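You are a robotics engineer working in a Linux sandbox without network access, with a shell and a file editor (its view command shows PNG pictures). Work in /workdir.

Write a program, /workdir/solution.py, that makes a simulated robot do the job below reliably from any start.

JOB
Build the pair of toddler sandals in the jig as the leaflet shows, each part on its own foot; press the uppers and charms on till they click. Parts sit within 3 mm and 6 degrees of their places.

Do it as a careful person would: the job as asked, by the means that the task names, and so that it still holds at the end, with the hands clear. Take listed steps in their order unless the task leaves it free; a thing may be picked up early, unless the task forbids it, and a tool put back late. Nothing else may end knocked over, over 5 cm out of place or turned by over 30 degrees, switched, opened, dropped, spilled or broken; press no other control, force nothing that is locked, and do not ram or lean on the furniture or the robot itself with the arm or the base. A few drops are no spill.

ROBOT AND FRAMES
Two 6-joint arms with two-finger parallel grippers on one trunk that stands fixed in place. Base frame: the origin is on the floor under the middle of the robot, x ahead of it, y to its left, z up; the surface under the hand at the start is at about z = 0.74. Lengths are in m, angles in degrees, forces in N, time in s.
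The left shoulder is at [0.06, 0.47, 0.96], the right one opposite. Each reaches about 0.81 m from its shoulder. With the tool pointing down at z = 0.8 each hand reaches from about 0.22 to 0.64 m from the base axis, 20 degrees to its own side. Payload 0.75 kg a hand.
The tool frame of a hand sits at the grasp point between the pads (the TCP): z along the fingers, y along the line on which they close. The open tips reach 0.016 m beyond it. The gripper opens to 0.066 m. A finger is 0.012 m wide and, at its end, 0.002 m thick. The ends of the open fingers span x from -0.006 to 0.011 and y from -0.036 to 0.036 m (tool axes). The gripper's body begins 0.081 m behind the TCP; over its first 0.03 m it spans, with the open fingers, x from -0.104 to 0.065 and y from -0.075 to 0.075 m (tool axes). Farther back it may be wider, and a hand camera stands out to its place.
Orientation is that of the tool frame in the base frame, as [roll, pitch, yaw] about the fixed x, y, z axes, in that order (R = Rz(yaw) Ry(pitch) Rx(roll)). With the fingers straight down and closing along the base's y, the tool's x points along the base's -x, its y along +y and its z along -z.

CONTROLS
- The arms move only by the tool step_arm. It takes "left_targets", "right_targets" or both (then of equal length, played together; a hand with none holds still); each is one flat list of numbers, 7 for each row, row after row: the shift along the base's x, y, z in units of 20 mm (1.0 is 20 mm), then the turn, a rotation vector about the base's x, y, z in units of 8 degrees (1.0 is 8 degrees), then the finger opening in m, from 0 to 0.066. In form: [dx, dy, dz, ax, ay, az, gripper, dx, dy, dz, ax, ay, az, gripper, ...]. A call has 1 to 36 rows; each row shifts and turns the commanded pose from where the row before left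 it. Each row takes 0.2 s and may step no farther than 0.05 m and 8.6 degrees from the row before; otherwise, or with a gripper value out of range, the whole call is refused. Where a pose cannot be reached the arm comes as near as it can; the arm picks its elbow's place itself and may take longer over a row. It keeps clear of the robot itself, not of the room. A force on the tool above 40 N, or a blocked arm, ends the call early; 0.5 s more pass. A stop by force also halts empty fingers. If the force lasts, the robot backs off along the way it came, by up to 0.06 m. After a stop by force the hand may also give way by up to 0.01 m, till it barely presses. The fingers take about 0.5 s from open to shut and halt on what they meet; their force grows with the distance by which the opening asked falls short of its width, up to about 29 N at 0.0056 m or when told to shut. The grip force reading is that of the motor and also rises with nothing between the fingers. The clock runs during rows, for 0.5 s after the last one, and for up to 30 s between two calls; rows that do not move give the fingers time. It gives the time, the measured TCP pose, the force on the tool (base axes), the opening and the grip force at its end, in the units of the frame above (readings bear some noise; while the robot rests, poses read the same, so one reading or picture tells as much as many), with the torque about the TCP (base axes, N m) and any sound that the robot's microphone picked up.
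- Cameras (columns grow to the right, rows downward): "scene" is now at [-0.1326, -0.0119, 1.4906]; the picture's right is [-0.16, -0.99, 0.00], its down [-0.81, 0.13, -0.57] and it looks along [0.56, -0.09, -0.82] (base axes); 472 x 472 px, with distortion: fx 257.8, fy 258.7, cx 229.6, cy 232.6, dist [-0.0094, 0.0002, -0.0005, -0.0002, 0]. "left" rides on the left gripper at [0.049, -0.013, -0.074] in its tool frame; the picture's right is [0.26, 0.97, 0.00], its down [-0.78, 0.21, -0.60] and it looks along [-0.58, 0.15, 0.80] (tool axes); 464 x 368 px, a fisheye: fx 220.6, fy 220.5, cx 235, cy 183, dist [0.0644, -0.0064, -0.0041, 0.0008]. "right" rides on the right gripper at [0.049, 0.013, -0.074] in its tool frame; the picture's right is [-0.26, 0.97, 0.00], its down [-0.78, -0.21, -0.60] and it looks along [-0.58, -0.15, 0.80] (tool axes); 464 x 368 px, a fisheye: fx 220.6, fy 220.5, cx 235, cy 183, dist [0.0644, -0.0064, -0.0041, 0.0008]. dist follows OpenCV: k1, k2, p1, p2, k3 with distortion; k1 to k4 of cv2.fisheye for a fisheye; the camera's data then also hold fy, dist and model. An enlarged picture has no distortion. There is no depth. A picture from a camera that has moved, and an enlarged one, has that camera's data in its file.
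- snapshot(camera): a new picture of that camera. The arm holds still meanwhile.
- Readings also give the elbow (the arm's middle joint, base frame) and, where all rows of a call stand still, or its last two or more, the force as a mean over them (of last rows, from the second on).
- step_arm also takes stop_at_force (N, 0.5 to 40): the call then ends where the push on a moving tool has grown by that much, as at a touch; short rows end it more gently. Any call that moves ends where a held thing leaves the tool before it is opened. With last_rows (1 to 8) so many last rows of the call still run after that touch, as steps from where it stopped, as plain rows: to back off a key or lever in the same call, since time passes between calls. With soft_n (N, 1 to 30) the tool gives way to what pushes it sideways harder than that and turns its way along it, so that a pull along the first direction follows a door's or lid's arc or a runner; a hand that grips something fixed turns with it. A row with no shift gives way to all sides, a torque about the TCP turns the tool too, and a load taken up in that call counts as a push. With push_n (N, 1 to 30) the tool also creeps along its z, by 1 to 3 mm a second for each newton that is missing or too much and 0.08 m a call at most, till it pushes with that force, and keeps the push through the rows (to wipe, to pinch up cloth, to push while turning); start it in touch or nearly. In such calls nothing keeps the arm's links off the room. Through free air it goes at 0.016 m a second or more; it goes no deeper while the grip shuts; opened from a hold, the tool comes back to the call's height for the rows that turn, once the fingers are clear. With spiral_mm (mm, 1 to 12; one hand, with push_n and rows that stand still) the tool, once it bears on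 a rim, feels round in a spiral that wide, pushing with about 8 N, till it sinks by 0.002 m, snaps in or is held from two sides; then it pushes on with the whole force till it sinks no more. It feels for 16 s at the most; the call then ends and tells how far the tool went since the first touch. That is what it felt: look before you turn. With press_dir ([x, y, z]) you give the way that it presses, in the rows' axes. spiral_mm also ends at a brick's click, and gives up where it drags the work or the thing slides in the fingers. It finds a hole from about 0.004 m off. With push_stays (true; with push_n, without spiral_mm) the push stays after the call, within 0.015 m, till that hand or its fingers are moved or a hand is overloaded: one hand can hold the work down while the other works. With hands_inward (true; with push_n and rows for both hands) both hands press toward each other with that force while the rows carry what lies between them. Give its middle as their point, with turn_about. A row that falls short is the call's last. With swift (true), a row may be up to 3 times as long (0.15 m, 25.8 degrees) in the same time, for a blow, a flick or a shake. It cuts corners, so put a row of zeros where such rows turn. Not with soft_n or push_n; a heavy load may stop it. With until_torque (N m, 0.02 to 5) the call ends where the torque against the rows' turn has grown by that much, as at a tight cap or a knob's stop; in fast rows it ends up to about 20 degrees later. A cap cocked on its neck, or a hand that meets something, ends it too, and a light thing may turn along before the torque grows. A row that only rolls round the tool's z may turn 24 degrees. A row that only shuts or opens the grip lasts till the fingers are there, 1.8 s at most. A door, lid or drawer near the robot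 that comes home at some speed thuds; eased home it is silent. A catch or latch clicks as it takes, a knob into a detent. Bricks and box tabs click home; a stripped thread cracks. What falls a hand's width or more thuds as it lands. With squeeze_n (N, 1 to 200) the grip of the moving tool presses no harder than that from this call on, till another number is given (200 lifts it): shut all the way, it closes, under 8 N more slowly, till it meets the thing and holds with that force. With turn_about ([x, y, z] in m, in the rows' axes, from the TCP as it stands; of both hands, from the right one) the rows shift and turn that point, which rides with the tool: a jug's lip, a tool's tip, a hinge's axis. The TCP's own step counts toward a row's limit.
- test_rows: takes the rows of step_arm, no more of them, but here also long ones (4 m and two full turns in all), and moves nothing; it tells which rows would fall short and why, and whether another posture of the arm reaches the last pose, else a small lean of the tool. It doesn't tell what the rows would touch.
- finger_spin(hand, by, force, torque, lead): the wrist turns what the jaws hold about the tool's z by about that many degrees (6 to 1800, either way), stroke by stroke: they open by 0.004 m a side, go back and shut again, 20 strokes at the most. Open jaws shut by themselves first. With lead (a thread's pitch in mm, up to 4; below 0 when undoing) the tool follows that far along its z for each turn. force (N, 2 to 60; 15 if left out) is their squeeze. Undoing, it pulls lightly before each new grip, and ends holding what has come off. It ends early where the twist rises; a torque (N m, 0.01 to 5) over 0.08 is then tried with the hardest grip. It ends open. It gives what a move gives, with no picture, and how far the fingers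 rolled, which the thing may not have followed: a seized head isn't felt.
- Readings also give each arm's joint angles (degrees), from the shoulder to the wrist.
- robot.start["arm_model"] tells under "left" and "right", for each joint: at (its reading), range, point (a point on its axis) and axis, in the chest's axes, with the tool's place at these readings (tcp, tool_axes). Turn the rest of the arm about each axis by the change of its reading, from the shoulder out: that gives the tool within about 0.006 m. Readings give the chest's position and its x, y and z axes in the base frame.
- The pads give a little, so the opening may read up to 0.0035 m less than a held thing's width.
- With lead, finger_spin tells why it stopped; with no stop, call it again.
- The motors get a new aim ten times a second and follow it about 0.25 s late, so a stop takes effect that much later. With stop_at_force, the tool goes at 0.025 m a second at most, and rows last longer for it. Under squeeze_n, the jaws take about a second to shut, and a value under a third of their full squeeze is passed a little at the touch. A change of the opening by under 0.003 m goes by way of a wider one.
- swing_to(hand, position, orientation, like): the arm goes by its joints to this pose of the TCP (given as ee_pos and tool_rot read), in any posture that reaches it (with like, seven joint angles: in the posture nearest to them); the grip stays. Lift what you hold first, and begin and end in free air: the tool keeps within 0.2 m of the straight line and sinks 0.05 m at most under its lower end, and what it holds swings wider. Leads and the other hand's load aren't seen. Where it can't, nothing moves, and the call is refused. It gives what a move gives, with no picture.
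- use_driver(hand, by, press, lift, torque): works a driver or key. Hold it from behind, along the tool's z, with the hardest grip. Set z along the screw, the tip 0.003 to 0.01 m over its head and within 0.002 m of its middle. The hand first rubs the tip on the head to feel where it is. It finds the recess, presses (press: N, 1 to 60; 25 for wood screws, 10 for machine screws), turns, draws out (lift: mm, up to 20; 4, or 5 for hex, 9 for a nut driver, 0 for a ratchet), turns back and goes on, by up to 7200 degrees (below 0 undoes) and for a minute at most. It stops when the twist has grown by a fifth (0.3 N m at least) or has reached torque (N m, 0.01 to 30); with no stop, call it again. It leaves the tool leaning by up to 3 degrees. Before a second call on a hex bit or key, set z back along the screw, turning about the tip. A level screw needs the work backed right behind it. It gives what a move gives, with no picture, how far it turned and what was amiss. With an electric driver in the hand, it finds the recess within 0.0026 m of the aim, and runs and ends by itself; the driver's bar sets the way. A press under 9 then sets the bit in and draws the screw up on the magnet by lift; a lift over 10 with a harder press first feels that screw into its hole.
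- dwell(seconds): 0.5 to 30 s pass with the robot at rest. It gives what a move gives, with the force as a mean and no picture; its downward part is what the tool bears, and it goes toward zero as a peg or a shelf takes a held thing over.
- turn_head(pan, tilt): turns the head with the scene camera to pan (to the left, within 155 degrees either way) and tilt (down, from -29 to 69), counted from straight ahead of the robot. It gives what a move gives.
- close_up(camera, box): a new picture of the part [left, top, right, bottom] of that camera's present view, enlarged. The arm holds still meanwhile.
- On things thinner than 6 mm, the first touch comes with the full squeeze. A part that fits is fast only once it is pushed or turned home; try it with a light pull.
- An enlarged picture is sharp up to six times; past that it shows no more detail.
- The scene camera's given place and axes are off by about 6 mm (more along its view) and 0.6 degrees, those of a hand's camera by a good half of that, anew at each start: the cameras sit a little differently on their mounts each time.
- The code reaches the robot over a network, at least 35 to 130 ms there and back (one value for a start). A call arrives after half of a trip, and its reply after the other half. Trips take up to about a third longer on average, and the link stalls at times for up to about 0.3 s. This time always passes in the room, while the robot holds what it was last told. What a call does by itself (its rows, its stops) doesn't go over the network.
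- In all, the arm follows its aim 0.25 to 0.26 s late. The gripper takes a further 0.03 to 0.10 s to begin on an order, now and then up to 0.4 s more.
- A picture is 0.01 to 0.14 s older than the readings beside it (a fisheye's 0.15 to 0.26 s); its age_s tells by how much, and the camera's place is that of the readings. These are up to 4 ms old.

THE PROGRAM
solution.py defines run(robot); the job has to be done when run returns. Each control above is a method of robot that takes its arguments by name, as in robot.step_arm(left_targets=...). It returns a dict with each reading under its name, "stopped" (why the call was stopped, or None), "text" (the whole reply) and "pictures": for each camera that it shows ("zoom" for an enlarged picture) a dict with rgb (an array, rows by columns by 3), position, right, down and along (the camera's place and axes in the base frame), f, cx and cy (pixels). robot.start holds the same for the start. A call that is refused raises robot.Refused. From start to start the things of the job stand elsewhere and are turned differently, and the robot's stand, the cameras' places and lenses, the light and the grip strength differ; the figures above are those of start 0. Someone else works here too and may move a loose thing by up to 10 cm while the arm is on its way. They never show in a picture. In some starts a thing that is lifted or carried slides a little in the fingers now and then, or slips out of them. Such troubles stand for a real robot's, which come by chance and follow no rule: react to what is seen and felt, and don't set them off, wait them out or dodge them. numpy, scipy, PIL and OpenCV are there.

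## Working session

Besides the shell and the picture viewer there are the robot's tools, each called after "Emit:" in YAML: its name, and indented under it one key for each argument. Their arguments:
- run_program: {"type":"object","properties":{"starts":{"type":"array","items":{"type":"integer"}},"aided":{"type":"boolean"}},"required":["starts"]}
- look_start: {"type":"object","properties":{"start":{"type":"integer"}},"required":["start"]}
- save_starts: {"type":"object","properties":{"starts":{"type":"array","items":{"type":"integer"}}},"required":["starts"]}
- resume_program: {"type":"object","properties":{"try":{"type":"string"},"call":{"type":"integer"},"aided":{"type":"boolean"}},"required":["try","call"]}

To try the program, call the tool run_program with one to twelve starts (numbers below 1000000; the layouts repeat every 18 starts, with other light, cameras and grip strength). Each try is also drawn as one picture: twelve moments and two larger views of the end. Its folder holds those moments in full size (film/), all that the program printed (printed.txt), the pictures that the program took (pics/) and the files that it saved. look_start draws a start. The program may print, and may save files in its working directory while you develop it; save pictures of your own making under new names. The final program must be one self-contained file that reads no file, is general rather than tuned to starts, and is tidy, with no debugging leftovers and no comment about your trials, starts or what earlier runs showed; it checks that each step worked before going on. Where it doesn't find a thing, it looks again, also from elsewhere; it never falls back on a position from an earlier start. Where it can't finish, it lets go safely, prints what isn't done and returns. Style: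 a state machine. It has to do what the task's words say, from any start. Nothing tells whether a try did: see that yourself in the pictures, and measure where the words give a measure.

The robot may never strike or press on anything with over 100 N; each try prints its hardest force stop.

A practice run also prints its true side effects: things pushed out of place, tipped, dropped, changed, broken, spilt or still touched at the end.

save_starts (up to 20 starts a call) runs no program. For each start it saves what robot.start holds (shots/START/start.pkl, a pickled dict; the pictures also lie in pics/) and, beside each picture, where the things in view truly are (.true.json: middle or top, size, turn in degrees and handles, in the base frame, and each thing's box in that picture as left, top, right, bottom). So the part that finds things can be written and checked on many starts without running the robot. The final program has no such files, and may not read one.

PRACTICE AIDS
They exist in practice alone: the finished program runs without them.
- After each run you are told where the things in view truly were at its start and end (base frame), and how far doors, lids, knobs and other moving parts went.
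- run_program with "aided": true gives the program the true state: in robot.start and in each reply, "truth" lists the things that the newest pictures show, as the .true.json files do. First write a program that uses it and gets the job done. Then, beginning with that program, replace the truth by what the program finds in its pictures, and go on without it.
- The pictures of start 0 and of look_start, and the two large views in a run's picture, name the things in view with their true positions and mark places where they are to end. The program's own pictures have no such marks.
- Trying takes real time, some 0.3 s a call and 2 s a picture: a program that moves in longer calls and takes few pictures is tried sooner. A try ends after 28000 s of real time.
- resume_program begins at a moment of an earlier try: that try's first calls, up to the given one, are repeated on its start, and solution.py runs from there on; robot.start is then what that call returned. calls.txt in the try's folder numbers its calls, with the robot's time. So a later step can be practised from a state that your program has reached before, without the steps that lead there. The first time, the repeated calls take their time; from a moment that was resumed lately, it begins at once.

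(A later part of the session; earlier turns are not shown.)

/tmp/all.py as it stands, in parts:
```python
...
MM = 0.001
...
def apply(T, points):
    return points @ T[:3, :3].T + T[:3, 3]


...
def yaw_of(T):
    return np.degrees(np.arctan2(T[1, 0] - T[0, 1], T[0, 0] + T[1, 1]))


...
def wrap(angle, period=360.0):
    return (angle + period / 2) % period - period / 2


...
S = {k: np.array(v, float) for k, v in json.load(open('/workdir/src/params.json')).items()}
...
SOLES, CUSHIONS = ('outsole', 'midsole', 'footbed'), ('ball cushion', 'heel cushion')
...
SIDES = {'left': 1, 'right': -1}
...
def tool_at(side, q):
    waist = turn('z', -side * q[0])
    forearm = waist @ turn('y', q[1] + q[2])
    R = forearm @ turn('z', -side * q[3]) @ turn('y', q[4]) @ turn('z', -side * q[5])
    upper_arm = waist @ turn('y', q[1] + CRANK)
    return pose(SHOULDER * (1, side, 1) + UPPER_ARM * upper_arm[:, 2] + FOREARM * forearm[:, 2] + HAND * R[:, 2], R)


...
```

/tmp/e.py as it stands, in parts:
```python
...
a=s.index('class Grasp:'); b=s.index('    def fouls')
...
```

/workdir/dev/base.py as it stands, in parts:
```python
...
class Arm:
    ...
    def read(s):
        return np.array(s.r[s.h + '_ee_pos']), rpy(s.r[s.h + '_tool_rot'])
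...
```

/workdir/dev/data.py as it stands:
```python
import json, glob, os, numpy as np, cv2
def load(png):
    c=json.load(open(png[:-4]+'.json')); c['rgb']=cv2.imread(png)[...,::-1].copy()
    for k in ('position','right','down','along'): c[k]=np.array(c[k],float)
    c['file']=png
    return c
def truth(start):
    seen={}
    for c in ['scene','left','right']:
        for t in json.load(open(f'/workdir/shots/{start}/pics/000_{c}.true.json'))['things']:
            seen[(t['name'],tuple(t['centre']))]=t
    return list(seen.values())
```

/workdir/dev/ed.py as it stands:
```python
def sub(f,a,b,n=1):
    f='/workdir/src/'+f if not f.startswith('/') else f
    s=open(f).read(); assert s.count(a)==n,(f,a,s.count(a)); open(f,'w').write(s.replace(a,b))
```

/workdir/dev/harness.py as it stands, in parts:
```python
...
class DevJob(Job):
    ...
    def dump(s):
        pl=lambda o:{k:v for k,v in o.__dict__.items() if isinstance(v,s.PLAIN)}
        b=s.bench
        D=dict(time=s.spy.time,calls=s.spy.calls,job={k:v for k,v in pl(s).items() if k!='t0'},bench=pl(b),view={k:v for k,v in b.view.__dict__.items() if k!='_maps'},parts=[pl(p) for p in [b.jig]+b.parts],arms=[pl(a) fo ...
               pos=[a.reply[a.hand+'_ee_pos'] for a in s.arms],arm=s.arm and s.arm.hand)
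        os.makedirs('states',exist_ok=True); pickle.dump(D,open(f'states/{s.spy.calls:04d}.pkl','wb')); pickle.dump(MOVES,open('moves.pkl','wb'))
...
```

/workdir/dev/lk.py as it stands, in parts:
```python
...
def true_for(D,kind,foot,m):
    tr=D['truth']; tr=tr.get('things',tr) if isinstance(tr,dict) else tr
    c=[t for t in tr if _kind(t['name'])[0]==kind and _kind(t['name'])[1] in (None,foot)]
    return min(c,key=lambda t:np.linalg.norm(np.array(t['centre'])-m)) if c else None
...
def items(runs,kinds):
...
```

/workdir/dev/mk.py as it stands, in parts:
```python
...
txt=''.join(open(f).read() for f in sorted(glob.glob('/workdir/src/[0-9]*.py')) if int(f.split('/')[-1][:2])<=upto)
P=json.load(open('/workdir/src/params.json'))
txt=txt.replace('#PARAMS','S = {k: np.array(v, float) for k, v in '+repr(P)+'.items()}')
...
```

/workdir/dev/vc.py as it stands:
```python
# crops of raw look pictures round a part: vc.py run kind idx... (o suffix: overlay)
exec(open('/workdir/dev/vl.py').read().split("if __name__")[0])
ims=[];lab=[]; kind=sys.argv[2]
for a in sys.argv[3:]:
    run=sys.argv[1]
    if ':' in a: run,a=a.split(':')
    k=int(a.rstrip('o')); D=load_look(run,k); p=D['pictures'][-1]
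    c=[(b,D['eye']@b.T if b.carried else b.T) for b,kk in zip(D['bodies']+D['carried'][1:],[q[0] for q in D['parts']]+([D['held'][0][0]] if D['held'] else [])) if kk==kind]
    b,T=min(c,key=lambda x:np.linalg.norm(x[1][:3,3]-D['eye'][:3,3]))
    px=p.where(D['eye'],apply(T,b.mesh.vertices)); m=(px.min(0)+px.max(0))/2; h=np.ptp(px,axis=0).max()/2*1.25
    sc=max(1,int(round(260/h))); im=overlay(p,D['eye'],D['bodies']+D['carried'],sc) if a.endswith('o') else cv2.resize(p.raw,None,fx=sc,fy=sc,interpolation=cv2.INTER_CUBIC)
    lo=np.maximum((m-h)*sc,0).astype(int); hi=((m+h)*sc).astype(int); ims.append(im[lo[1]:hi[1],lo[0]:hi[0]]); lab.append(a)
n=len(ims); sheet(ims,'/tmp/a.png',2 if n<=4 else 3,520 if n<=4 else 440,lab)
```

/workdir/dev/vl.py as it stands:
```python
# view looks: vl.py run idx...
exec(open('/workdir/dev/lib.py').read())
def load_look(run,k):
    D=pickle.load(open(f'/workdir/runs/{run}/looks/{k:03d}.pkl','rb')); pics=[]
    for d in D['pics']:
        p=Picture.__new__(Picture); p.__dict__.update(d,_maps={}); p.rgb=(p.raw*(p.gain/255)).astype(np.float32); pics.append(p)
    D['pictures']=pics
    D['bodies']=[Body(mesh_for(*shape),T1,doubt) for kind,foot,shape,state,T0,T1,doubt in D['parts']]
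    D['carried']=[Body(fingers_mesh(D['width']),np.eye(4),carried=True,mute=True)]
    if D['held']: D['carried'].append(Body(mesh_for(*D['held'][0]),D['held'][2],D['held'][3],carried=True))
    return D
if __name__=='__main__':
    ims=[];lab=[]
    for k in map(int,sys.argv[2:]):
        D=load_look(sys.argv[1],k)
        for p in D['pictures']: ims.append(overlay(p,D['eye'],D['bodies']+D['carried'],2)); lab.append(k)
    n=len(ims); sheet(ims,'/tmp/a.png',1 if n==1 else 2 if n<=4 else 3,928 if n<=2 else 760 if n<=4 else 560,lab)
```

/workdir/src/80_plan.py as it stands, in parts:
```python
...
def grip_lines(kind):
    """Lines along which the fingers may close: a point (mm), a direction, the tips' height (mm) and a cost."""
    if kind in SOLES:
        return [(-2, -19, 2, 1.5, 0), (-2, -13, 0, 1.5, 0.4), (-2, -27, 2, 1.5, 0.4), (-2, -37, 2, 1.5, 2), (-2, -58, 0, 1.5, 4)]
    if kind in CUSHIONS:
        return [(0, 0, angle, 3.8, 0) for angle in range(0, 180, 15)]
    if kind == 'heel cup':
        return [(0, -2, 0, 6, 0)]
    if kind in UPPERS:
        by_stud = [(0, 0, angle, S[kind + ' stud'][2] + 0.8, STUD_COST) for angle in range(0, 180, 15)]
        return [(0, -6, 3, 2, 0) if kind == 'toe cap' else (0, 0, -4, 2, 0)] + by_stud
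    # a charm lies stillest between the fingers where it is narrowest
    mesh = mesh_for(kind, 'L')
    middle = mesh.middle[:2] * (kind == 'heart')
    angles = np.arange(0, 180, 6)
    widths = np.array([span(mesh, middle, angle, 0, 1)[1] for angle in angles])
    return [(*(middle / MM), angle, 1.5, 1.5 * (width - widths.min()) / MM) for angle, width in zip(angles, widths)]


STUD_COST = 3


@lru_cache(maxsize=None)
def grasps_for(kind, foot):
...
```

```bash
cd /workdir; cat > dev/t_cush3.py <<'E'
exec(open('/workdir/dev/lk.py').read())
for run,k,D,B,kind,foot,st in items(sys.argv[1:],CUSHIONS):
    T=D['eye']@B.T if st=='held' else B.T
    t=true_for(D,kind,foot,apply(T,B.mesh.middle)); j=[ (p,true_for(D,p[0],p[1],p[5][:3,3])) for p in D['parts'] if p[0] in SOLES]
    wy=np.median([wrap(b['yaw']-yaw_of(a[5])) for a,b in j if b] or [0])
    ty=np.degrees(np.arctan2(D['eye'][1,1],D['eye'][0,1])); lean=np.degrees(np.arcsin(D['eye'][2,0]))
    m=[b for a,b in j if b and a[0]=='midsole' and a[3]=='placed']
    print(run[-6:],k,kind[:4],st,'lean %.0f'%lean,'in tool %.1f'%wrap(t['yaw']-wy-ty,180),'w %.1f'%(D['width']/MM),'vs midsole %.1f'%wrap(t['yaw']-m[0]['yaw'],180) if m and st=='placed' else '', 'tilt',t['tilt'])
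E
python3 dev/t_cush3.py 015_start{0,1,3,6}
```

```text
start0 18 ball loose lean 22 in tool -38.8 w 39.1  tilt 0
start0 19 ball loose lean 22 in tool -1.8 w 37.8  tilt 0
start0 20 ball loose lean 22 in tool -2.3 w 37.8  tilt 0
start0 21 ball held lean 22 in tool -1.3 w 26.3  tilt 0
start0 22 ball held lean 24 in tool -0.8 w 26.3  tilt 2
start0 23 ball placed lean 23 in tool 1.8 w 37.3 vs midsole -1.0 tilt 22
start0 24 heel loose lean 22 in tool -59.1 w 34.6  tilt 0
start0 25 heel loose lean 22 in tool -60.5 w 34.6  tilt 0
start0 26 heel held lean 23 in tool -61.4 w 23.6  tilt 0
start0 27 heel loose lean 21 in tool -61.0 w 31.6  tilt 0
start0 28 heel loose lean 22 in tool -76.2 w 35.0  tilt 0
start0 29 heel loose lean 21 in tool -73.7 w 35.0  tilt 0
start0 30 heel held lean 22 in tool -74.3 w 24.2  tilt 1
start0 31 heel held lean 26 in tool -74.3 w 24.2  tilt 4
start0 32 heel placed lean 27 in tool -74.7 w 35.2 vs midsole 1.0 tilt 0
start1 19 ball loose lean 22 in tool 2.3 w 37.6  tilt 0
start1 20 ball loose lean 22 in tool -1.6 w 37.6  tilt 0
start1 21 ball held lean 22 in tool -0.6 w 26.2  tilt 1
start1 22 ball loose lean 24 in tool -0.5 w 37.2  tilt 0
start1 23 ball loose lean 21 in tool 74.5 w 39.0  tilt 0
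start1 24 ball loose lean 22 in tool 75.1 w 39.0  tilt 0
start1 25 ball held lean 23 in tool 76.2 w 28.3  tilt 0
start1 26 ball held lean 23 in tool 76.5 w 28.3  tilt 1
start1 27 ball placed lean 23 in tool 77.6 w 39.3 vs midsole 1.0 tilt 0
start1 28 heel loose lean 22 in tool -74.8 w 35.3  tilt 0
start1 29 heel loose lean 22 in tool -73.5 w 35.3  tilt 0
start1 30 heel held lean 22 in tool -30.2 w 21.5  tilt 3
start1 31 heel held lean 19 in tool -29.7 w 21.5  tilt 10
start1 32 heel held lean 13 in tool -30.3 w 21.5  tilt 18
start1 33 heel loose lean 14 in tool -28.0 w 29.5  tilt 0
start1 34 heel loose lean 22 in tool -76.1 w 35.3  tilt 0
start1 35 heel loose lean 22 in tool -75.3 w 35.3  tilt 0
start1 36 heel held lean 22 in tool -61.9 w 23.6  tilt 1
start1 37 heel held lean 23 in tool -61.9 w 23.6  tilt 3
start1 38 heel held lean 23 in tool -61.5 w 23.6  tilt 3
start1 39 heel placed lean 23 in tool -64.0 w 28.5 vs midsole -3.0 tilt 22
start3 18 ball loose lean 22 in tool 5.0 w 37.1  tilt 0
start3 19 ball loose lean 22 in tool -6.5 w 37.1  tilt 0
start3 20 ball loose lean 22 in tool -6.0 w 37.1  tilt 0
start3 21 ball held lean 22 in tool -0.1 w 26.2  tilt 0
start3 22 ball held lean 23 in tool 0.6 w 26.2  tilt 1
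start3 23 ball placed lean 23 in tool -0.8 w 37.4 vs midsole 0.0 tilt 0
start3 24 heel loose lean 21 in tool -69.7 w 35.2  tilt 0
start3 25 heel loose lean 22 in tool -74.1 w 35.2  tilt 0
start3 26 heel held lean 22 in tool -71.2 w 24.0  tilt 1
start3 27 heel held lean 19 in tool -71.3 w 24.0  tilt 4
start3 28 heel placed lean 17 in tool -73.8 w 34.9 vs midsole -1.0 tilt 0
start6 31 ball loose lean 34 in tool 30.8 w 37.9  tilt 0
start6 32 ball loose lean 34 in tool 30.5 w 37.9  tilt 0
start6 33 ball held lean 34 in tool 30.4 w 26.8  tilt 0
start6 34 ball held lean 34 in tool 30.1 w 26.8  tilt 1
start6 35 ball placed lean 33 in tool 33.2 w 32.9 vs midsole 2.0 tilt 0
start6 36 heel loose lean 34 in tool -61.4 w 34.9  tilt 0
start6 37 heel loose lean 34 in tool -61.2 w 34.9  tilt 0
start6 38 heel held lean 34 in tool -61.4 w 23.6  tilt 1
start6 39 heel held lean 34 in tool -61.4 w 23.6  tilt 1
start6 40 heel placed lean 34 in tool -60.3 w 34.5 vs midsole 0.0 tilt 0
```

```bash
cd /workdir; cp -r src dev/src_bak2; python3 - <<'E'
exec(open('dev/ed.py').read())
sub('80_plan.py',"""        by_stud = [(0, 0, angle, S[kind + ' stud'][2] + 0.8, STUD_COST) for angle in range(0, 180, 15)]
        return [(0, -6, 3, 2, 0) if kind == 'toe cap' else (0, 0, -4, 2, 0)] + by_stud
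""","""        return [(0, -6, 3, 2, 0) if kind == 'toe cap' else (0, 0, -4, 2, 0)]
""")
sub('80_plan.py',"STUD_COST = 3\n\n\n","")
import json,numpy as np
P=json.load(open('src/params.json'))
P['flower']=np.round(11*(0.72+0.28*np.cos(np.radians(np.arange(7)*15))),3).tolist()
P['heart']=[0.655,0.65,0.0]
json.dump(P,open('src/params.json','w'))
E
(python3 dev/t_plan.py q 0 1 2 3 4 5 6 7 8 > /tmp/p1.txt 2>&1 &  python3 dev/t_plan.py q 9 10 11 12 13 14 15 16 17 > /tmp/p2.txt 2>&1; wait); cat /tmp/p1.txt /tmp/p2.txt | cut -c1-330
```

```text
start 0 jig [ 0.46 -0.11] -90
   Louts:l3 Routs:r0 Lmids:r1 Rmids:lr1 Lbc:r0 Rbc:r0 Lhc:r0 Rhc:lr0 Lfoot:l2 Rfoot:r0 Ltc:rr1 Rtc:lr1 Lhc:r0 Rhc:r1 Rstra:r0 Lclov:r0 Lstar:r0 Rflow:lr2 Rhear:r0 10
start 1 jig [ 0.51 -0.  ] -90
  NONE 1 left footbed [0.71 0.41] -159 src[0, 0, 0] dst[40, 40, 40]
   Louts:l0 Routs:r1 Lmids:rl3 Rmids:lr3 Lbc:l2 Rbc:lr1 Lhc:l0 Rhc:r0 Lfoot:NONE Rfoot:r0 Ltc:rl1 Rtc:lr1 Lhc:rl0 Rhc:lr0 Lstra:l2 Rstra:r0 Lclov:r5 Lstar:l0 Rflow:lr1 Rhear:r3 13
start 2 jig [ 0.51 -0.16] -89
   Louts:r4 Routs:r0 Lmids:r1 Rmids:lr1 Lbc:r0 Rbc:r0 Lhc:r0 Rhc:r0 Lfoot:lr0 Rfoot:r1 Ltc:r1 Rtc:lr1 Lhc:r0 Rhc:r0 Lstra:r2 Rstra:r0 Lclov:r0 Lstar:l4 Rflow:lr0 Rhear:r3 10
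start 3 jig [ 0.5  -0.06] -90
   Louts:l2 Routs:r0 Lmids:r1 Rmids:lr3 Lbc:l1 Rbc:r0 Lhc:r0 Rhc:r0 Lfoot:l1 Rfoot:r0 Ltc:r2 Rtc:lr1 Lhc:r0 Rhc:lr0 Lstra:l1 Rstra:r0 Lclov:r2 Lstar:r0 Rflow:lr0 Rhear:r0 9
start 4 jig [ 0.47 -0.12] -90
   Louts:lr1 Routs:r0 Lmids:r1 Rmids:lr0 Lbc:r0 Rbc:r0 Lhc:r1 Rhc:r0 Lfoot:l4 Rfoot:r0 Ltc:r1 Rtc:lr1 Lhc:r0 Rhc:lr0 Lstra:l3 Rstra:r0 Lclov:r0 Lstar:r0 Rhear:r0 8
start 5 jig [ 0.5  -0.22] -90
   Louts:r1 Routs:r2 Lmids:r0 Rmids:lr2 Lbc:r0 Rbc:r0 Lhc:r0 Rhc:r0 Lfoot:lr0 Rfoot:r1 Ltc:r1 Rtc:lr1 Lhc:r0 Rhc:r0 Lstra:lr0 Lclov:r0 Lstar:r0 Rflow:r0 Rhear:r2 9
start 6 jig [ 0.56 -0.01] -90
  NONE 6 left footbed [0.74 0.35] 146 src[0, 0, 0] dst[26, 25, 25]
  NONE 6 left toe cap [ 0.36 -0.34] -139 src[16, 16, 16] dst[0, 0, 0]
   Louts:l2 Routs:rr1 Lmids:rrl3 Rmids:lr4 Lbc:l2 Rbc:r2 Lhc:r1 Rhc:r0 Lfoot:NONE Rfoot:r0 Ltc:NONE Rtc:lr1 Lhc:rl0 Rhc:lr0 Lstra:ll1 Rstra:rr0 Lclov:rl2 Lstar:l0 Rflow:lr1 Rhear:rr0 14
start 7 jig [ 0.5  -0.17] -90
   Louts:r3 Routs:r0 Lmids:r2 Rmids:lr0 Lbc:r0 Rbc:r0 Lhc:r0 Rhc:r0 Lfoot:lr0 Rfoot:r0 Ltc:r1 Rtc:lr1 Lhc:r0 Rhc:r0 Lstra:lr0 Rstra:r0 Lclov:r0 Lstar:r0 Rflow:lr0 Rhear:lr2 10
start 8 jig [ 0.55 -0.01] -90
   Louts:l1 Routs:r1 Lmids:rl1 Rmids:lr5 Lbc:l2 Rbc:r1 Lhc:l0 Rhc:r0 Lfoot:l1 Rfoot:r0 Ltc:rl2 Rtc:lr2 Lhc:rl0 Rhc:lr0 Lstra:l0 Rstra:rr1 Lclov:rl2 Lstar:l0 Rflow:lr1 Rhear:r1 10
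start 9 jig [0.5  0.04] -90
   Louts:l0 Routs:r1 Lmids:rl1 Rmids:l3 Lbc:rl0 Rbc:r1 Lhc:r1 Rhc:r0 Lfoot:l0 Rfoot:r0 Ltc:rl1 Rtc:lr2 Lhc:l1 Rhc:l1 Lstra:l0 Rstra:r1 Lclov:l2 Lstar:l0 Rflow:l1 Rhear:lr1 13
start 10 jig [ 0.5  -0.16] -90
  NONE 10 right outsole [ 0.68 -0.59] 158 src[0, 0, 0] dst[61, 53, 40]
   Louts:r3 Routs:NONE Lmids:r0 Rmids:lr0 Lbc:r0 Rbc:r0 Lhc:l2 Rhc:r0 Lfoot:lr0 Rfoot:r0 Ltc:r1 Rtc:lr1 Lhc:r1 Rhc:r0 Lstra:lr0 Rstra:r1 Lclov:r0 Lstar:l3 Rflow:lr0 Rhear:lr2 11
start 11 jig [ 0.56 -0.01] -90
  NONE 11 left footbed [0.72 0.42] -155 src[0, 0, 0] dst[26, 26, 26]
  NONE 11 left toe cap [ 0.51 -0.57] -24 src[16, 16, 16] dst[0, 0, 0]
   Louts:l1 Routs:r1 Lmids:rl1 Rmids:lr1 Lbc:ll2 Rbc:r2 Lhc:l0 Rhc:r0 Lfoot:NONE Rfoot:r0 Ltc:NONE Rtc:lr1 Lhc:rl0 Rhc:lr0 Lstra:l0 Rstra:r0 Lclov:rl2 Lstar:l0 Rflow:r1 Rhear:r1 13
start 12 jig [ 0.56 -0.01] -90
  NONE 12 left toe cap [ 0.41 -0.42] -178 src[16, 14, 14] dst[0, 0, 0]
  NONE 12 left strap [0.66 0.46] -169 src[0, 0, 0] dst[4, 3, 3]
   Louts:l2 Routs:r0 Lmids:rl2 Rmids:lr0 Lbc:rl2 Rbc:r2 Lhc:r1 Rhc:l3 Lfoot:l1 Rfoot:r0 Ltc:NONE Rtc:lr2 Lhc:rl0 Rhc:lr0 Lstra:NONE Rstra:rr0 Lclov:rl2 Lstar:l0 Rflow:lr1 Rhear:lr0 13
start 13 jig [ 0.51 -0.16] -90
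   Louts:r3 Routs:r0 Lmids:r1 Rmids:lr1 Lbc:r0 Rbc:r0 Lhc:r2 Rhc:r0 Lfoot:lr0 Rfoot:r0 Ltc:r1 Rtc:lr1 Lhc:r1 Rhc:r0 Lstra:lr0 Rstra:r0 Lclov:r0 Lstar:l5 Rflow:lr6 Rhear:r0 8
start 14 jig [ 0.51 -0.16] -90
   Louts:r1 Routs:rr2 Lmids:r1 Rmids:lr0 Lbc:r0 Rbc:r0 Lhc:r0 Rhc:r0 Lfoot:lr1 Rfoot:r0 Ltc:rr1 Rtc:lr1 Lhc:r1 Rhc:r0 Lstra:lr0 Rstra:r0 Lclov:r0 Lstar:lr0 Rflow:lr0 Rhear:r0 11
start 15 jig [ 0.5  -0.17] -90
   Louts:rr1 Routs:r0 Lmids:r1 Rmids:lr0 Lbc:r0 Rbc:r0 Lhc:l7 Rhc:r0 Lfoot:lr0 Rfoot:r0 Ltc:r2 Rtc:lr1 Lhc:r0 Rhc:r0 Lstra:lr0 Rstra:r0 Lclov:r0 Lstar:lr0 Rflow:lr0 Rhear:r0 9
start 16 jig [ 0.46 -0.15] -90
   Louts:r4 Routs:r0 Lmids:r1 Rmids:lr0 Lbc:r0 Rbc:lr1 Lhc:r0 Rhc:lr0 Lfoot:lr1 Rfoot:r0 Ltc:r1 Rtc:lr1 Lhc:r0 Rhc:r2 Lstra:r1 Rstra:r1 Lclov:r0 Lstar:r1 Rflow:r1 Rhear:r0 10
start 17 jig [ 0.55 -0.01] -90
  NONE 17 left toe cap [ 0.51 -0.3 ] -3 src[16, 16, 16] dst[0, 0, 0]
   Louts:l1 Routs:r0 Lmids:rl1 Rmids:lr3 Lbc:l2 Rbc:r1 Lhc:r1 Rhc:r1 Lfoot:l0 Rfoot:r0 Ltc:NONE Rtc:lr2 Lhc:rl0 Rhc:lr0 Lstra:l0 Rstra:r0 Lclov:l2 Lstar:l0 Rflow:lr1 Rhear:lr0 12
```

```bash
cd /workdir; grep -n -E "CHOOSE|on pegs|lowered|INSPECT|press|REPLAN|gripped" runs/015_start6/log.txt | cut -c1-200 | sed -n '22,60p'; grep -n -B14 "23.75" runs/015_start6/log.txt | cut -c1-250
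```

```text
91:[161 219s 340r] CHOOSE left midsole [('left', 30, 0.4, [0.36, 0.18], 48), ('left', 30, 0.6, [0.56, 0.04], 48)]
99:[170 238s 362r] gripped 0.0479 0.0479 32.7
105:[182 255s 394r] on pegs [0.4  0.16 4.97] [-3.6  2.1  5.9]
108:[185 258s 400r] INSPECT left midsole [ 0.14  0.37  0.26  0.01 -0.01 -0.52] 0.99
109:[185 258s 400r] CHOOSE left ball cushion [('left', 34, 0.5, [0.39, -0.11], 28), ('left', 34, 2.3, [0.59, 0.04], 28)]
118:[200 278s 424r] gripped 0.0268 0.0278 33.0
124:[213 296s 454r] lowered [ 1.4  -1.33  4.02] [0.7 0.1 2.6] 0
127:[217 299s 464r] INSPECT left ball cushion [-0.21 -0.73 -0.13  0.58 -0.32 -0.31] 0.66
128:[217 299s 465r] CHOOSE left heel cushion [('right', 34, 0.3, [0.41, -0.49], 25), ('right', 34, 1.0, [0.51, 0.05], 25)]
136:[226 313s 487r] gripped 0.0236 0.0247 33.3
142:[239 332s 527r] lowered [0.1  0.83 2.53] [-0.4 -0.6  2.9] 0
145:[243 335s 535r] INSPECT left heel cushion [-0.02 -0.02  0.31  1.38  1.66 -3.84] 1.0
146:[243 335s 537r] CHOOSE left footbed None
152:[273 362s 604r] CHOOSE left footbed [('left', 22, 1.0, [0.66, 0.4], 49), ('left', 22, 0.2, [0.4, 0.45], 49), ('left', 30, 0.2, [0.4, 0.45], 49), ('left', 30, 0.5, [0.56, 0.04], 49)]
160:[281 387s 618r] gripped 0.0488 0.0488 33.1
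163:[286 397s 632r] lowered [-1.24 -0.7   0.57] [-3.  -0.4  4.1] 0
166:[289 399s 637r] INSPECT left footbed [-0.46 -0.86 -0.    0.   -0.   -0.44] 1.0
167:[289 399s 637r] CHOOSE left footbed [('left', 30, 0.2, [0.4, 0.45], 49), ('left', 30, 0.5, [0.56, 0.04], 49)]
174:[295 410s 649r] gripped 0.048 0.0488 32.8
177:[298 415s 658r] REPLAN [('left', 30, 0.0, [0.4, 0.45], 48), ('left', 30, 0.3, [0.56, 0.04], 48)]
183:[309 432s 685r] on pegs [ 0.15 -0.75  5.07] [-3.8  2.2  9.8]
187:[318 443s 705r] on pegs [ 1.8  -0.49  7.17] [-5.1  4.9  6.5]
190:[321 446s 710r] INSPECT left footbed [ 1.4   1.82  9.59 -0.15 -0.13 -0.57] 0.8
191:[321 446s 712r] CHOOSE left toe cap [('right', 22, 0.7, [0.36, -0.34], 61), ('right', 22, 0.7, [0.38, -0.12], 61), ('left', 42, 2.1, [0.38, -0.12], 4), ('left', 42, 2.4, [0.62, 0.04], 4)]
200:[329 464s 729r] gripped 0.0604 0.0611 33.0
203:[334 474s 746r] lowered [ 3.6   1.95 23.75] [ -7.9 -10.2  27.9] 0
206:[337 478s 752r] INSPECT left toe cap [-2.05 -6.34 -0.    0.    0.   15.26] 0.85
207:[337 478s 753r] CHOOSE left toe cap [('left', 42, 2.1, [0.37, -0.12], 4), ('left', 42, 2.6, [0.62, 0.04], 4)]
215:[350 500s 775r] gripped 0.0 0.0039 23.3
216:[352 503s 777r] CHOOSE left toe cap [('left', 42, 2.1, [0.37, -0.12], 4), ('left', 42, 2.6, [0.62, 0.04], 4)]
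220:[354 506s 784r] CHOOSE left toe cap [('left', 42, 2.1, [0.37, -0.11], 4), ('left', 42, 2.6, [0.62, 0.04], 4)]
228:[369 527s 802r] gripped 0.0 0.0039 26.1
229:[371 531s 805r] CHOOSE left toe cap [('left', 42, 2.1, [0.37, -0.11], 4), ('left', 42, 2.6, [0.62, 0.04], 4)]
237:[383 546s 821r] gripped 0.0 0.0039 25.8
238:[385 549s 825r] CHOOSE left toe cap [('left', 42, 2.1, [0.37, -0.12], 4), ('left', 42, 2.6, [0.62, 0.04], 4)]
246:[400 568s 848r] gripped 0.0 0.0039 26.1
247:[402 572s 852r] CHOOSE left toe cap [('left', 42, 2.1, [0.37, -0.11], 4), ('left', 42, 2.6, [0.62, 0.04], 4)]
255:[415 588s 872r] gripped 0.0 0.0039 26.0
256:[417 592s 875r] CHOOSE left toe cap [('left', 42, 2.1, [0.37, -0.11], 4), ('left', 42, 2.6, [0.62, 0.04], 4)]
189-      focus 0.80/186 moved [ 1.4   1.82  9.59 -0.15 -0.13 -0.57] true-est [-2.42  2.56  4.58] yaw 0.4 tilt 1
190-[321 446s 710r] INSPECT left footbed [ 1.4   1.82  9.59 -0.15 -0.13 -0.57] 0.8
191-[321 446s 712r] CHOOSE left toe cap [('right', 22, 0.7, [0.36, -0.34], 61), ('right', 22, 0.7, [0.38, -0.12], 61), ('left', 42, 2.1, [0.38, -0.12], 4), ('left', 42, 2.4, [0.62, 0.04], 4)]
192-[324 455s 721r] examine left toe cap {'left toe cap': np.float64(1.17), 'right toe cap': np.float64(0.8)} [ 0.33 -0.27 -0.    0.    0.   -0.02]
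193-[324 455s 722r] look#53 right blur 2.8 d [-0.53 -0.68 -0.47  0.31  0.15 -0.17] Lheel:0.64/107 Rheel:0.56/27 Rfoot:0.47/17 Rstra:0.57/51
194-      focus 0.93/135 moved [ 0.16  0.32 -0.   -0.    0.    0.05] true-est [-0.92  2.55  0.  ] yaw 0.4 tilt 0
195-[326 459s 726r] look#54 right blur 2.0 d [-0.04  0.02 -0.12  0.16 -0.02 -0.  ] Lheel:0.62/108 Rheel:0.88/16 Rstra:0.58/26
196-      focus 0.99/181 moved [ 0.02  0.44 -0.   -0.    0.    0.12] true-est [-1.2   2.89  0.  ] yaw 0.2 tilt 0
197-      settle [0.69]
198-      settle [0.91]
199-[328 463s 728r] at grasp [-0.39 -0.74 -0.01  0.05 -0.16  0.33] [-4.2 -0.3  1.7]
200-[329 464s 729r] gripped 0.0604 0.0611 33.0
201-[332 468s 738r] look#55 right blur 2.9 d [ 0.18  0.45 -0.18  0.49  0.09  0.08] Ljig:0.73/240 Louts:0.65/26 Lfoot:0.10/21 Lheel:0.79/29 Lclov:1.00/19 Rheel:0.86/29 Rfoot:0.74/73 Rhear:1.00/14
202-      held 0.97/197 moved [ 0.26  0.35  0.43 -0.1   0.82  0.32] true-est [-1.75  1.93 -0.38] yaw -0.1 tilt 0
203:[334 474s 746r] lowered [ 3.6   1.95 23.75] [ -7.9 -10.2  27.9] 0
```

```bash
cd /workdir; python3 dev/vl.py 015_start6 55 56; sed -n 204,206p runs/015_start6/log.txt | cut -c1-250
```

```text
[337 478s 752r] look#56 right blur 1.5 d [-0.32  0.37  0.25  0.05 -0.06  0.  ] Ljig:0.77/275 Louts:0.54/26 Lfoot:0.03/34 Lheel:0.79/28 Lclov:1.00/21 Rheel:0.96/26 Rfoot:0.77/77 Rhear:1.00/16
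      focus 0.85/86 moved [-2.05 -6.34 -0.    0.    0.   15.26] true-est [-1.69  2.65  0.  ] yaw 2.7 tilt 0
[337 478s 752r] INSPECT left toe cap [-2.05 -6.34 -0.    0.    0.   15.26] 0.85
```

View /tmp/a.png

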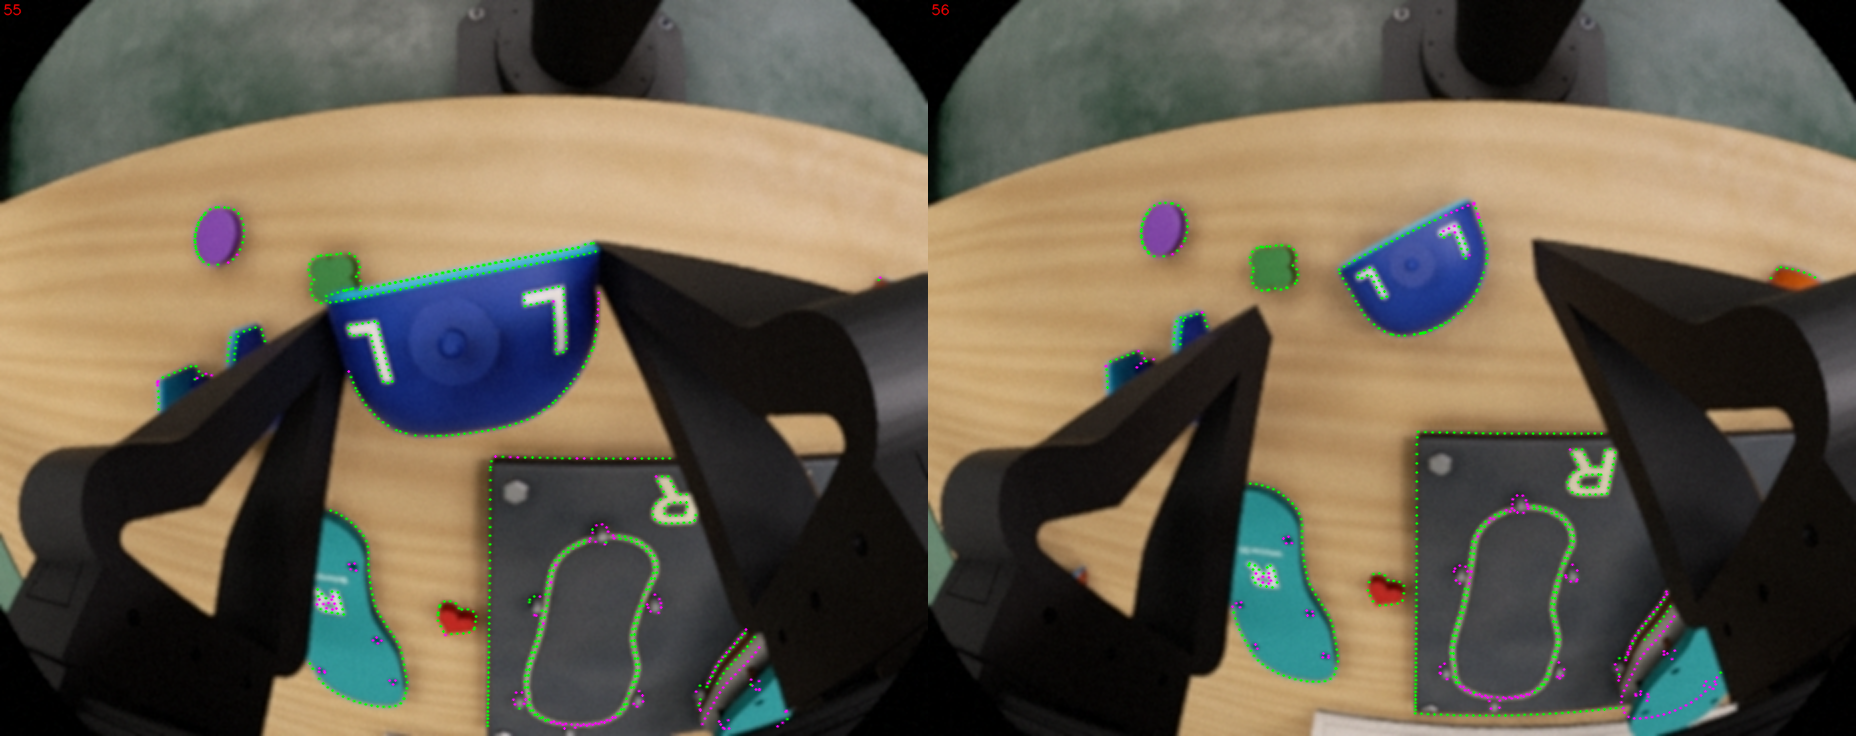

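```bash
cd /workdir; python3 - <<'E'
exec(open('dev/lib.py').read())
M=pickle.load(open('runs/015_start6/moves.pkl','rb'))
for m in M:
    if 'path' in m and 462<m['t']<479: print(m['hand'],m['t'],'want',m['path'][-1],'miss',m['end']-m['path'][-1],m['force'],tool_at(SIDES[m['hand']],m['end'])[:3,3]*1000)
E
grep -n -E "^ *(33[2-6])" runs/015_start6/calls.txt | cut -c1-200; ls runs/015_start6/film
```

```text
right 462.6 want [ 13.74  28.74 118.15  25.66  46.48  41.22] miss [-0.02 -0.07  0.13 -0.18 -0.14  0.41] [-4.2 -0.3  1.7] [ 362.  -332.3  756.2]
right 465.5 want [ 13.67  19.49 117.74  22.49  55.22  46.58] miss [ 0.05 -0.04  0.16 -0.11 -0.02 -0.25] [-1.2 -0.7 -2.6] [ 361.3 -332.1  815.6]
right 468.2 want [43.84 46.63 66.77 10.4  84.8  29.75] miss [ 0.04 -0.93  0.76 -0.13 -0.17  0.4 ] [-4.4 -3.1  0.4] [ 375.9 -117.1  821. ]
right 471.4 want [43.95 51.64 67.55 10.34 79.04 29.32] miss [-0.19 -1.53 -0.07  0.2   0.97  0.02] [-5.5 -7.3 17.9] [ 378.6 -115.   779.9]
right 473.9 want [43.96 52.76 67.45 10.37 78.05 29.13] miss [-0.22 -2.37 -0.49  0.13  2.1   0.05] [ -7.9 -10.2  27.9] [ 380.  -114.1  779.6]
right 478.2 want [43.73 44.75 65.4  10.38 87.22 30.52] miss [-0.   -0.17  0.62 -0.08 -0.39 -0.03] [-1.   0.  -2.4] [ 378.9 -115.6  838.4]
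332:332 468.8 s snapshot
333:333 471.4 s step_arm
334:334 473.9 s step_arm
335:335 475.9 s step_arm
336:336 478.2 s step_arm
00_0s.png
01_22s.png
02_66s.png
03_87s.png
04_112s.png
05_159s.png
06_199s.png
07_281s.png
08_347s.png
09_432s.png
10_596s.png
11_658s.png
```

```bash
cd /workdir; cat > dev/t_fric.py <<'E'
exec(open('dev/lib.py').read())
for run in sys.argv[1:]:
  M=pickle.load(open(f'runs/{run}/moves.pkl','rb'))
  for hand in SIDES:
    R=[]
    for m in M:
        if 'path' not in m or m['hand']!=hand: continue
        d=m['path'][-1]-m['start']; s=SIDES[hand]
        dz=(tool_at(s,m['path'][-1])-tool_at(s,m['start']))[:3,3]
        if np.hypot(*dz[:2])>0.006 or abs(dz[2])<0.008: continue
        e=(tool_at(s,m['end'])-tool_at(s,m['path'][-1]))[:3,3]*1000
        R.append((dz[2]*1000,m['path'][-1][1],*e,*(m['end']-m['path'][-1]-m['lag']),*m['ways'][-1],m['force'][2]))
    R=np.array(R)
    if len(R)<5: continue
    for name,sel in (('up',R[:,0]>0),('down long',R[:,0]<-25),('down short',(R[:,0]<0)&(R[:,0]>-25))):
        for lo,hi in ((-50,30),(30,48),(48,57),(57,80)):
            r=R[sel&(R[:,1]>lo)&(R[:,1]<=hi)]
            if len(r)>1: print(run[-6:],hand[0],name,(lo,hi),len(r),'z',np.percentile(r[:,4],[10,50,90]).round(1),'sh',np.median(r[:,6]).round(2),'el',np.median(r[:,7]*r[:,13]).round(2),'F',np.median(r[:,-1]))
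E
python3 dev/t_fric.py 015_start6 015_start1 | cut -c1-150
```

```text
start6 l up (-50, 30) 2 z [1.1 1.2 1.4] sh -0.14 el 0.2 F -2.45
start6 l up (30, 48) 9 z [-3.4 -2.7 -0.7] sh 0.19 el 0.47 F -2.9
start6 l up (48, 57) 8 z [-2.8 -1.8 -0.5] sh 0.31 el 0.43 F -2.05
start6 l down long (-50, 30) 2 z [0.4 0.4 0.5] sh -0.05 el -0.07 F 1.2000000000000002
start6 l down long (30, 48) 3 z [-1.1  0.   1.5] sh -0.02 el -0.0 F 1.2
start6 l down long (48, 57) 9 z [0.9 2.4 3.7] sh -0.01 el -0.52 F 1.2
start6 l down long (57, 80) 4 z [0.3 1.2 1.9] sh -0.02 el -0.14 F 1.3
start6 l down short (30, 48) 3 z [0.3 0.6 1.1] sh -0.13 el -0.06 F 1.9
start6 l down short (48, 57) 11 z [1.1 1.8 5.1] sh -0.19 el 0.22 F 2.5
start6 l down short (57, 80) 4 z [0.2 1.  2. ] sh -0.08 el -0.13 F 1.9
start6 r up (-50, 30) 6 z [-1.1 -0.3  0.3] sh 0.1 el 0.01 F -2.5
start6 r up (30, 48) 3 z [-3.  -1.4 -1.4] sh 0.09 el -0.54 F -2.4
start6 r up (48, 57) 2 z [-4.9 -4.5 -4.2] sh 0.21 el -0.27 F -2.0
start6 r down long (-50, 30) 2 z [-0.8 -0.5 -0.2] sh 0.05 el 0.04 F 1.65
start6 r down long (30, 48) 5 z [-0.7 -0.5  0.9] sh 0.04 el 0.01 F 1.7
start6 r down long (48, 57) 3 z [ 0.7  1.3 11.5] sh -0.26 el 0.07 F 2.0
start6 r down long (57, 80) 2 z [0.5 1.1 1.6] sh -0.12 el -0.2 F 1.85
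start6 r down short (30, 48) 5 z [-0.7 -0.2  0.4] sh 0.05 el -0.01 F 2.1
start6 r down short (48, 57) 3 z [-0.2  0.7 19.1] sh -0.19 el -0.04 F 1.8
start1 l up (30, 48) 8 z [-2.9 -1.8 -0.6] sh 0.03 el -0.23 F -2.4
start1 l up (48, 57) 4 z [-2.  -1.2 -0.9] sh 0.28 el 0.11 F -2.45
start1 l down long (30, 48) 6 z [0.2 0.8 1. ] sh -0.06 el -0.02 F 0.8
start1 l down long (48, 57) 5 z [-1.   0.9  1. ] sh -0.03 el -0.09 F 1.4
start1 l down long (57, 80) 3 z [0.3 1.3 1.5] sh 0.0 el -0.08 F 1.6
start1 l down short (30, 48) 4 z [-0.2  0.4  2.1] sh 0.01 el -0.06 F 1.6
start1 l down short (48, 57) 5 z [-0.5  0.3  2.7] sh -0.08 el -0.04 F 1.7
start1 l down short (57, 80) 3 z [0.  0.1 0.9] sh 0.05 el 0.13 F 1.5
start1 r up (-50, 30) 9 z [-0.8 -0.2  0.2] sh 0.16 el 0.17 F -2.7
start1 r up (30, 48) 4 z [-1.7 -0.9 -0.2] sh 0.18 el 0.17 F -2.5999999999999996
start1 r down long (-50, 30) 7 z [-1.  -0.6 -0.3] sh 0.18 el 0.11 F 2.3
start1 r down long (30, 48) 4 z [-0.9 -0.6  0.7] sh -0.01 el 0.13 F 1.6
start1 r down short (-50, 30) 9 z [-0.3 -0.1  0. ] sh 0.08 el 0.05 F 3.5
start1 r down short (30, 48) 3 z [0.1 0.5 1. ] sh -0.01 el 0.07 F 2.6
```

```bash
cd /workdir; python3 dev/vc.py 015_start0 "ball cushion" 22 23 015_start6:34 015_start6:35; cp /tmp/a.png /tmp/b.png; python3 dev/vc.py 015_start1 "heel cushion" 38 39 015_start6:39 015_start6:40; python3 -c "
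import cv2,numpy as np
cv2.imwrite('/tmp/a.png',cv2.resize(np.hstack([cv2.imread('/tmp/b.png'),cv2.imread('/tmp/a.png')]),None,fx=.6,fy=.6,interpolation=cv2.INTER_AREA))"; grep -A3 -E "look#38 " runs/015_start1/log.txt | cut -c1-200;  grep -A3 -E "look#22 " runs/015_start0/log.txt | cut -c1-200
```

```text
[206 287s 445r] look#38 left blur 1.3 d [-0.03 -0.38 -0.06  0.03 -0.15 -0.02] Ljig:0.74/363 Louts:0.89/71 Lmids:0.80/357 Lstra:0.69/65
      held 0.91/150 moved [-0.07 -0.05 -0.2  -0.17 -0.14  0.3 ] true-est [-3.54 -4.81 -1.39] yaw -1.1 tilt 3
      settle [0.65 1.27 1.46 0.62 0.27]
[212 296s 455r] lowered [ 1.41 -1.19  2.18] [1.8 0.  2.3] 0
[135 183s 279r] look#22 right blur 1.6 d [-0.02 -0.15 -0.32 -0.02  0.07 -0.01] Ljig:0.81/377 Routs:0.90/105 Rmids:0.77/387 Rfoot:0.73/109 Rhear:0.86/14 Louts:0.92/26
      held 0.87/167 moved [ 0.07 -0.13 -0.02  0.45  0.15  1.21] true-est [-10.47   4.11  -0.87] yaw -3.5 tilt 2
      settle [0.21]
[137 188s 283r] lowered [1.29 0.78 3.62] [-1.3 -1.7  4.6] 0
```

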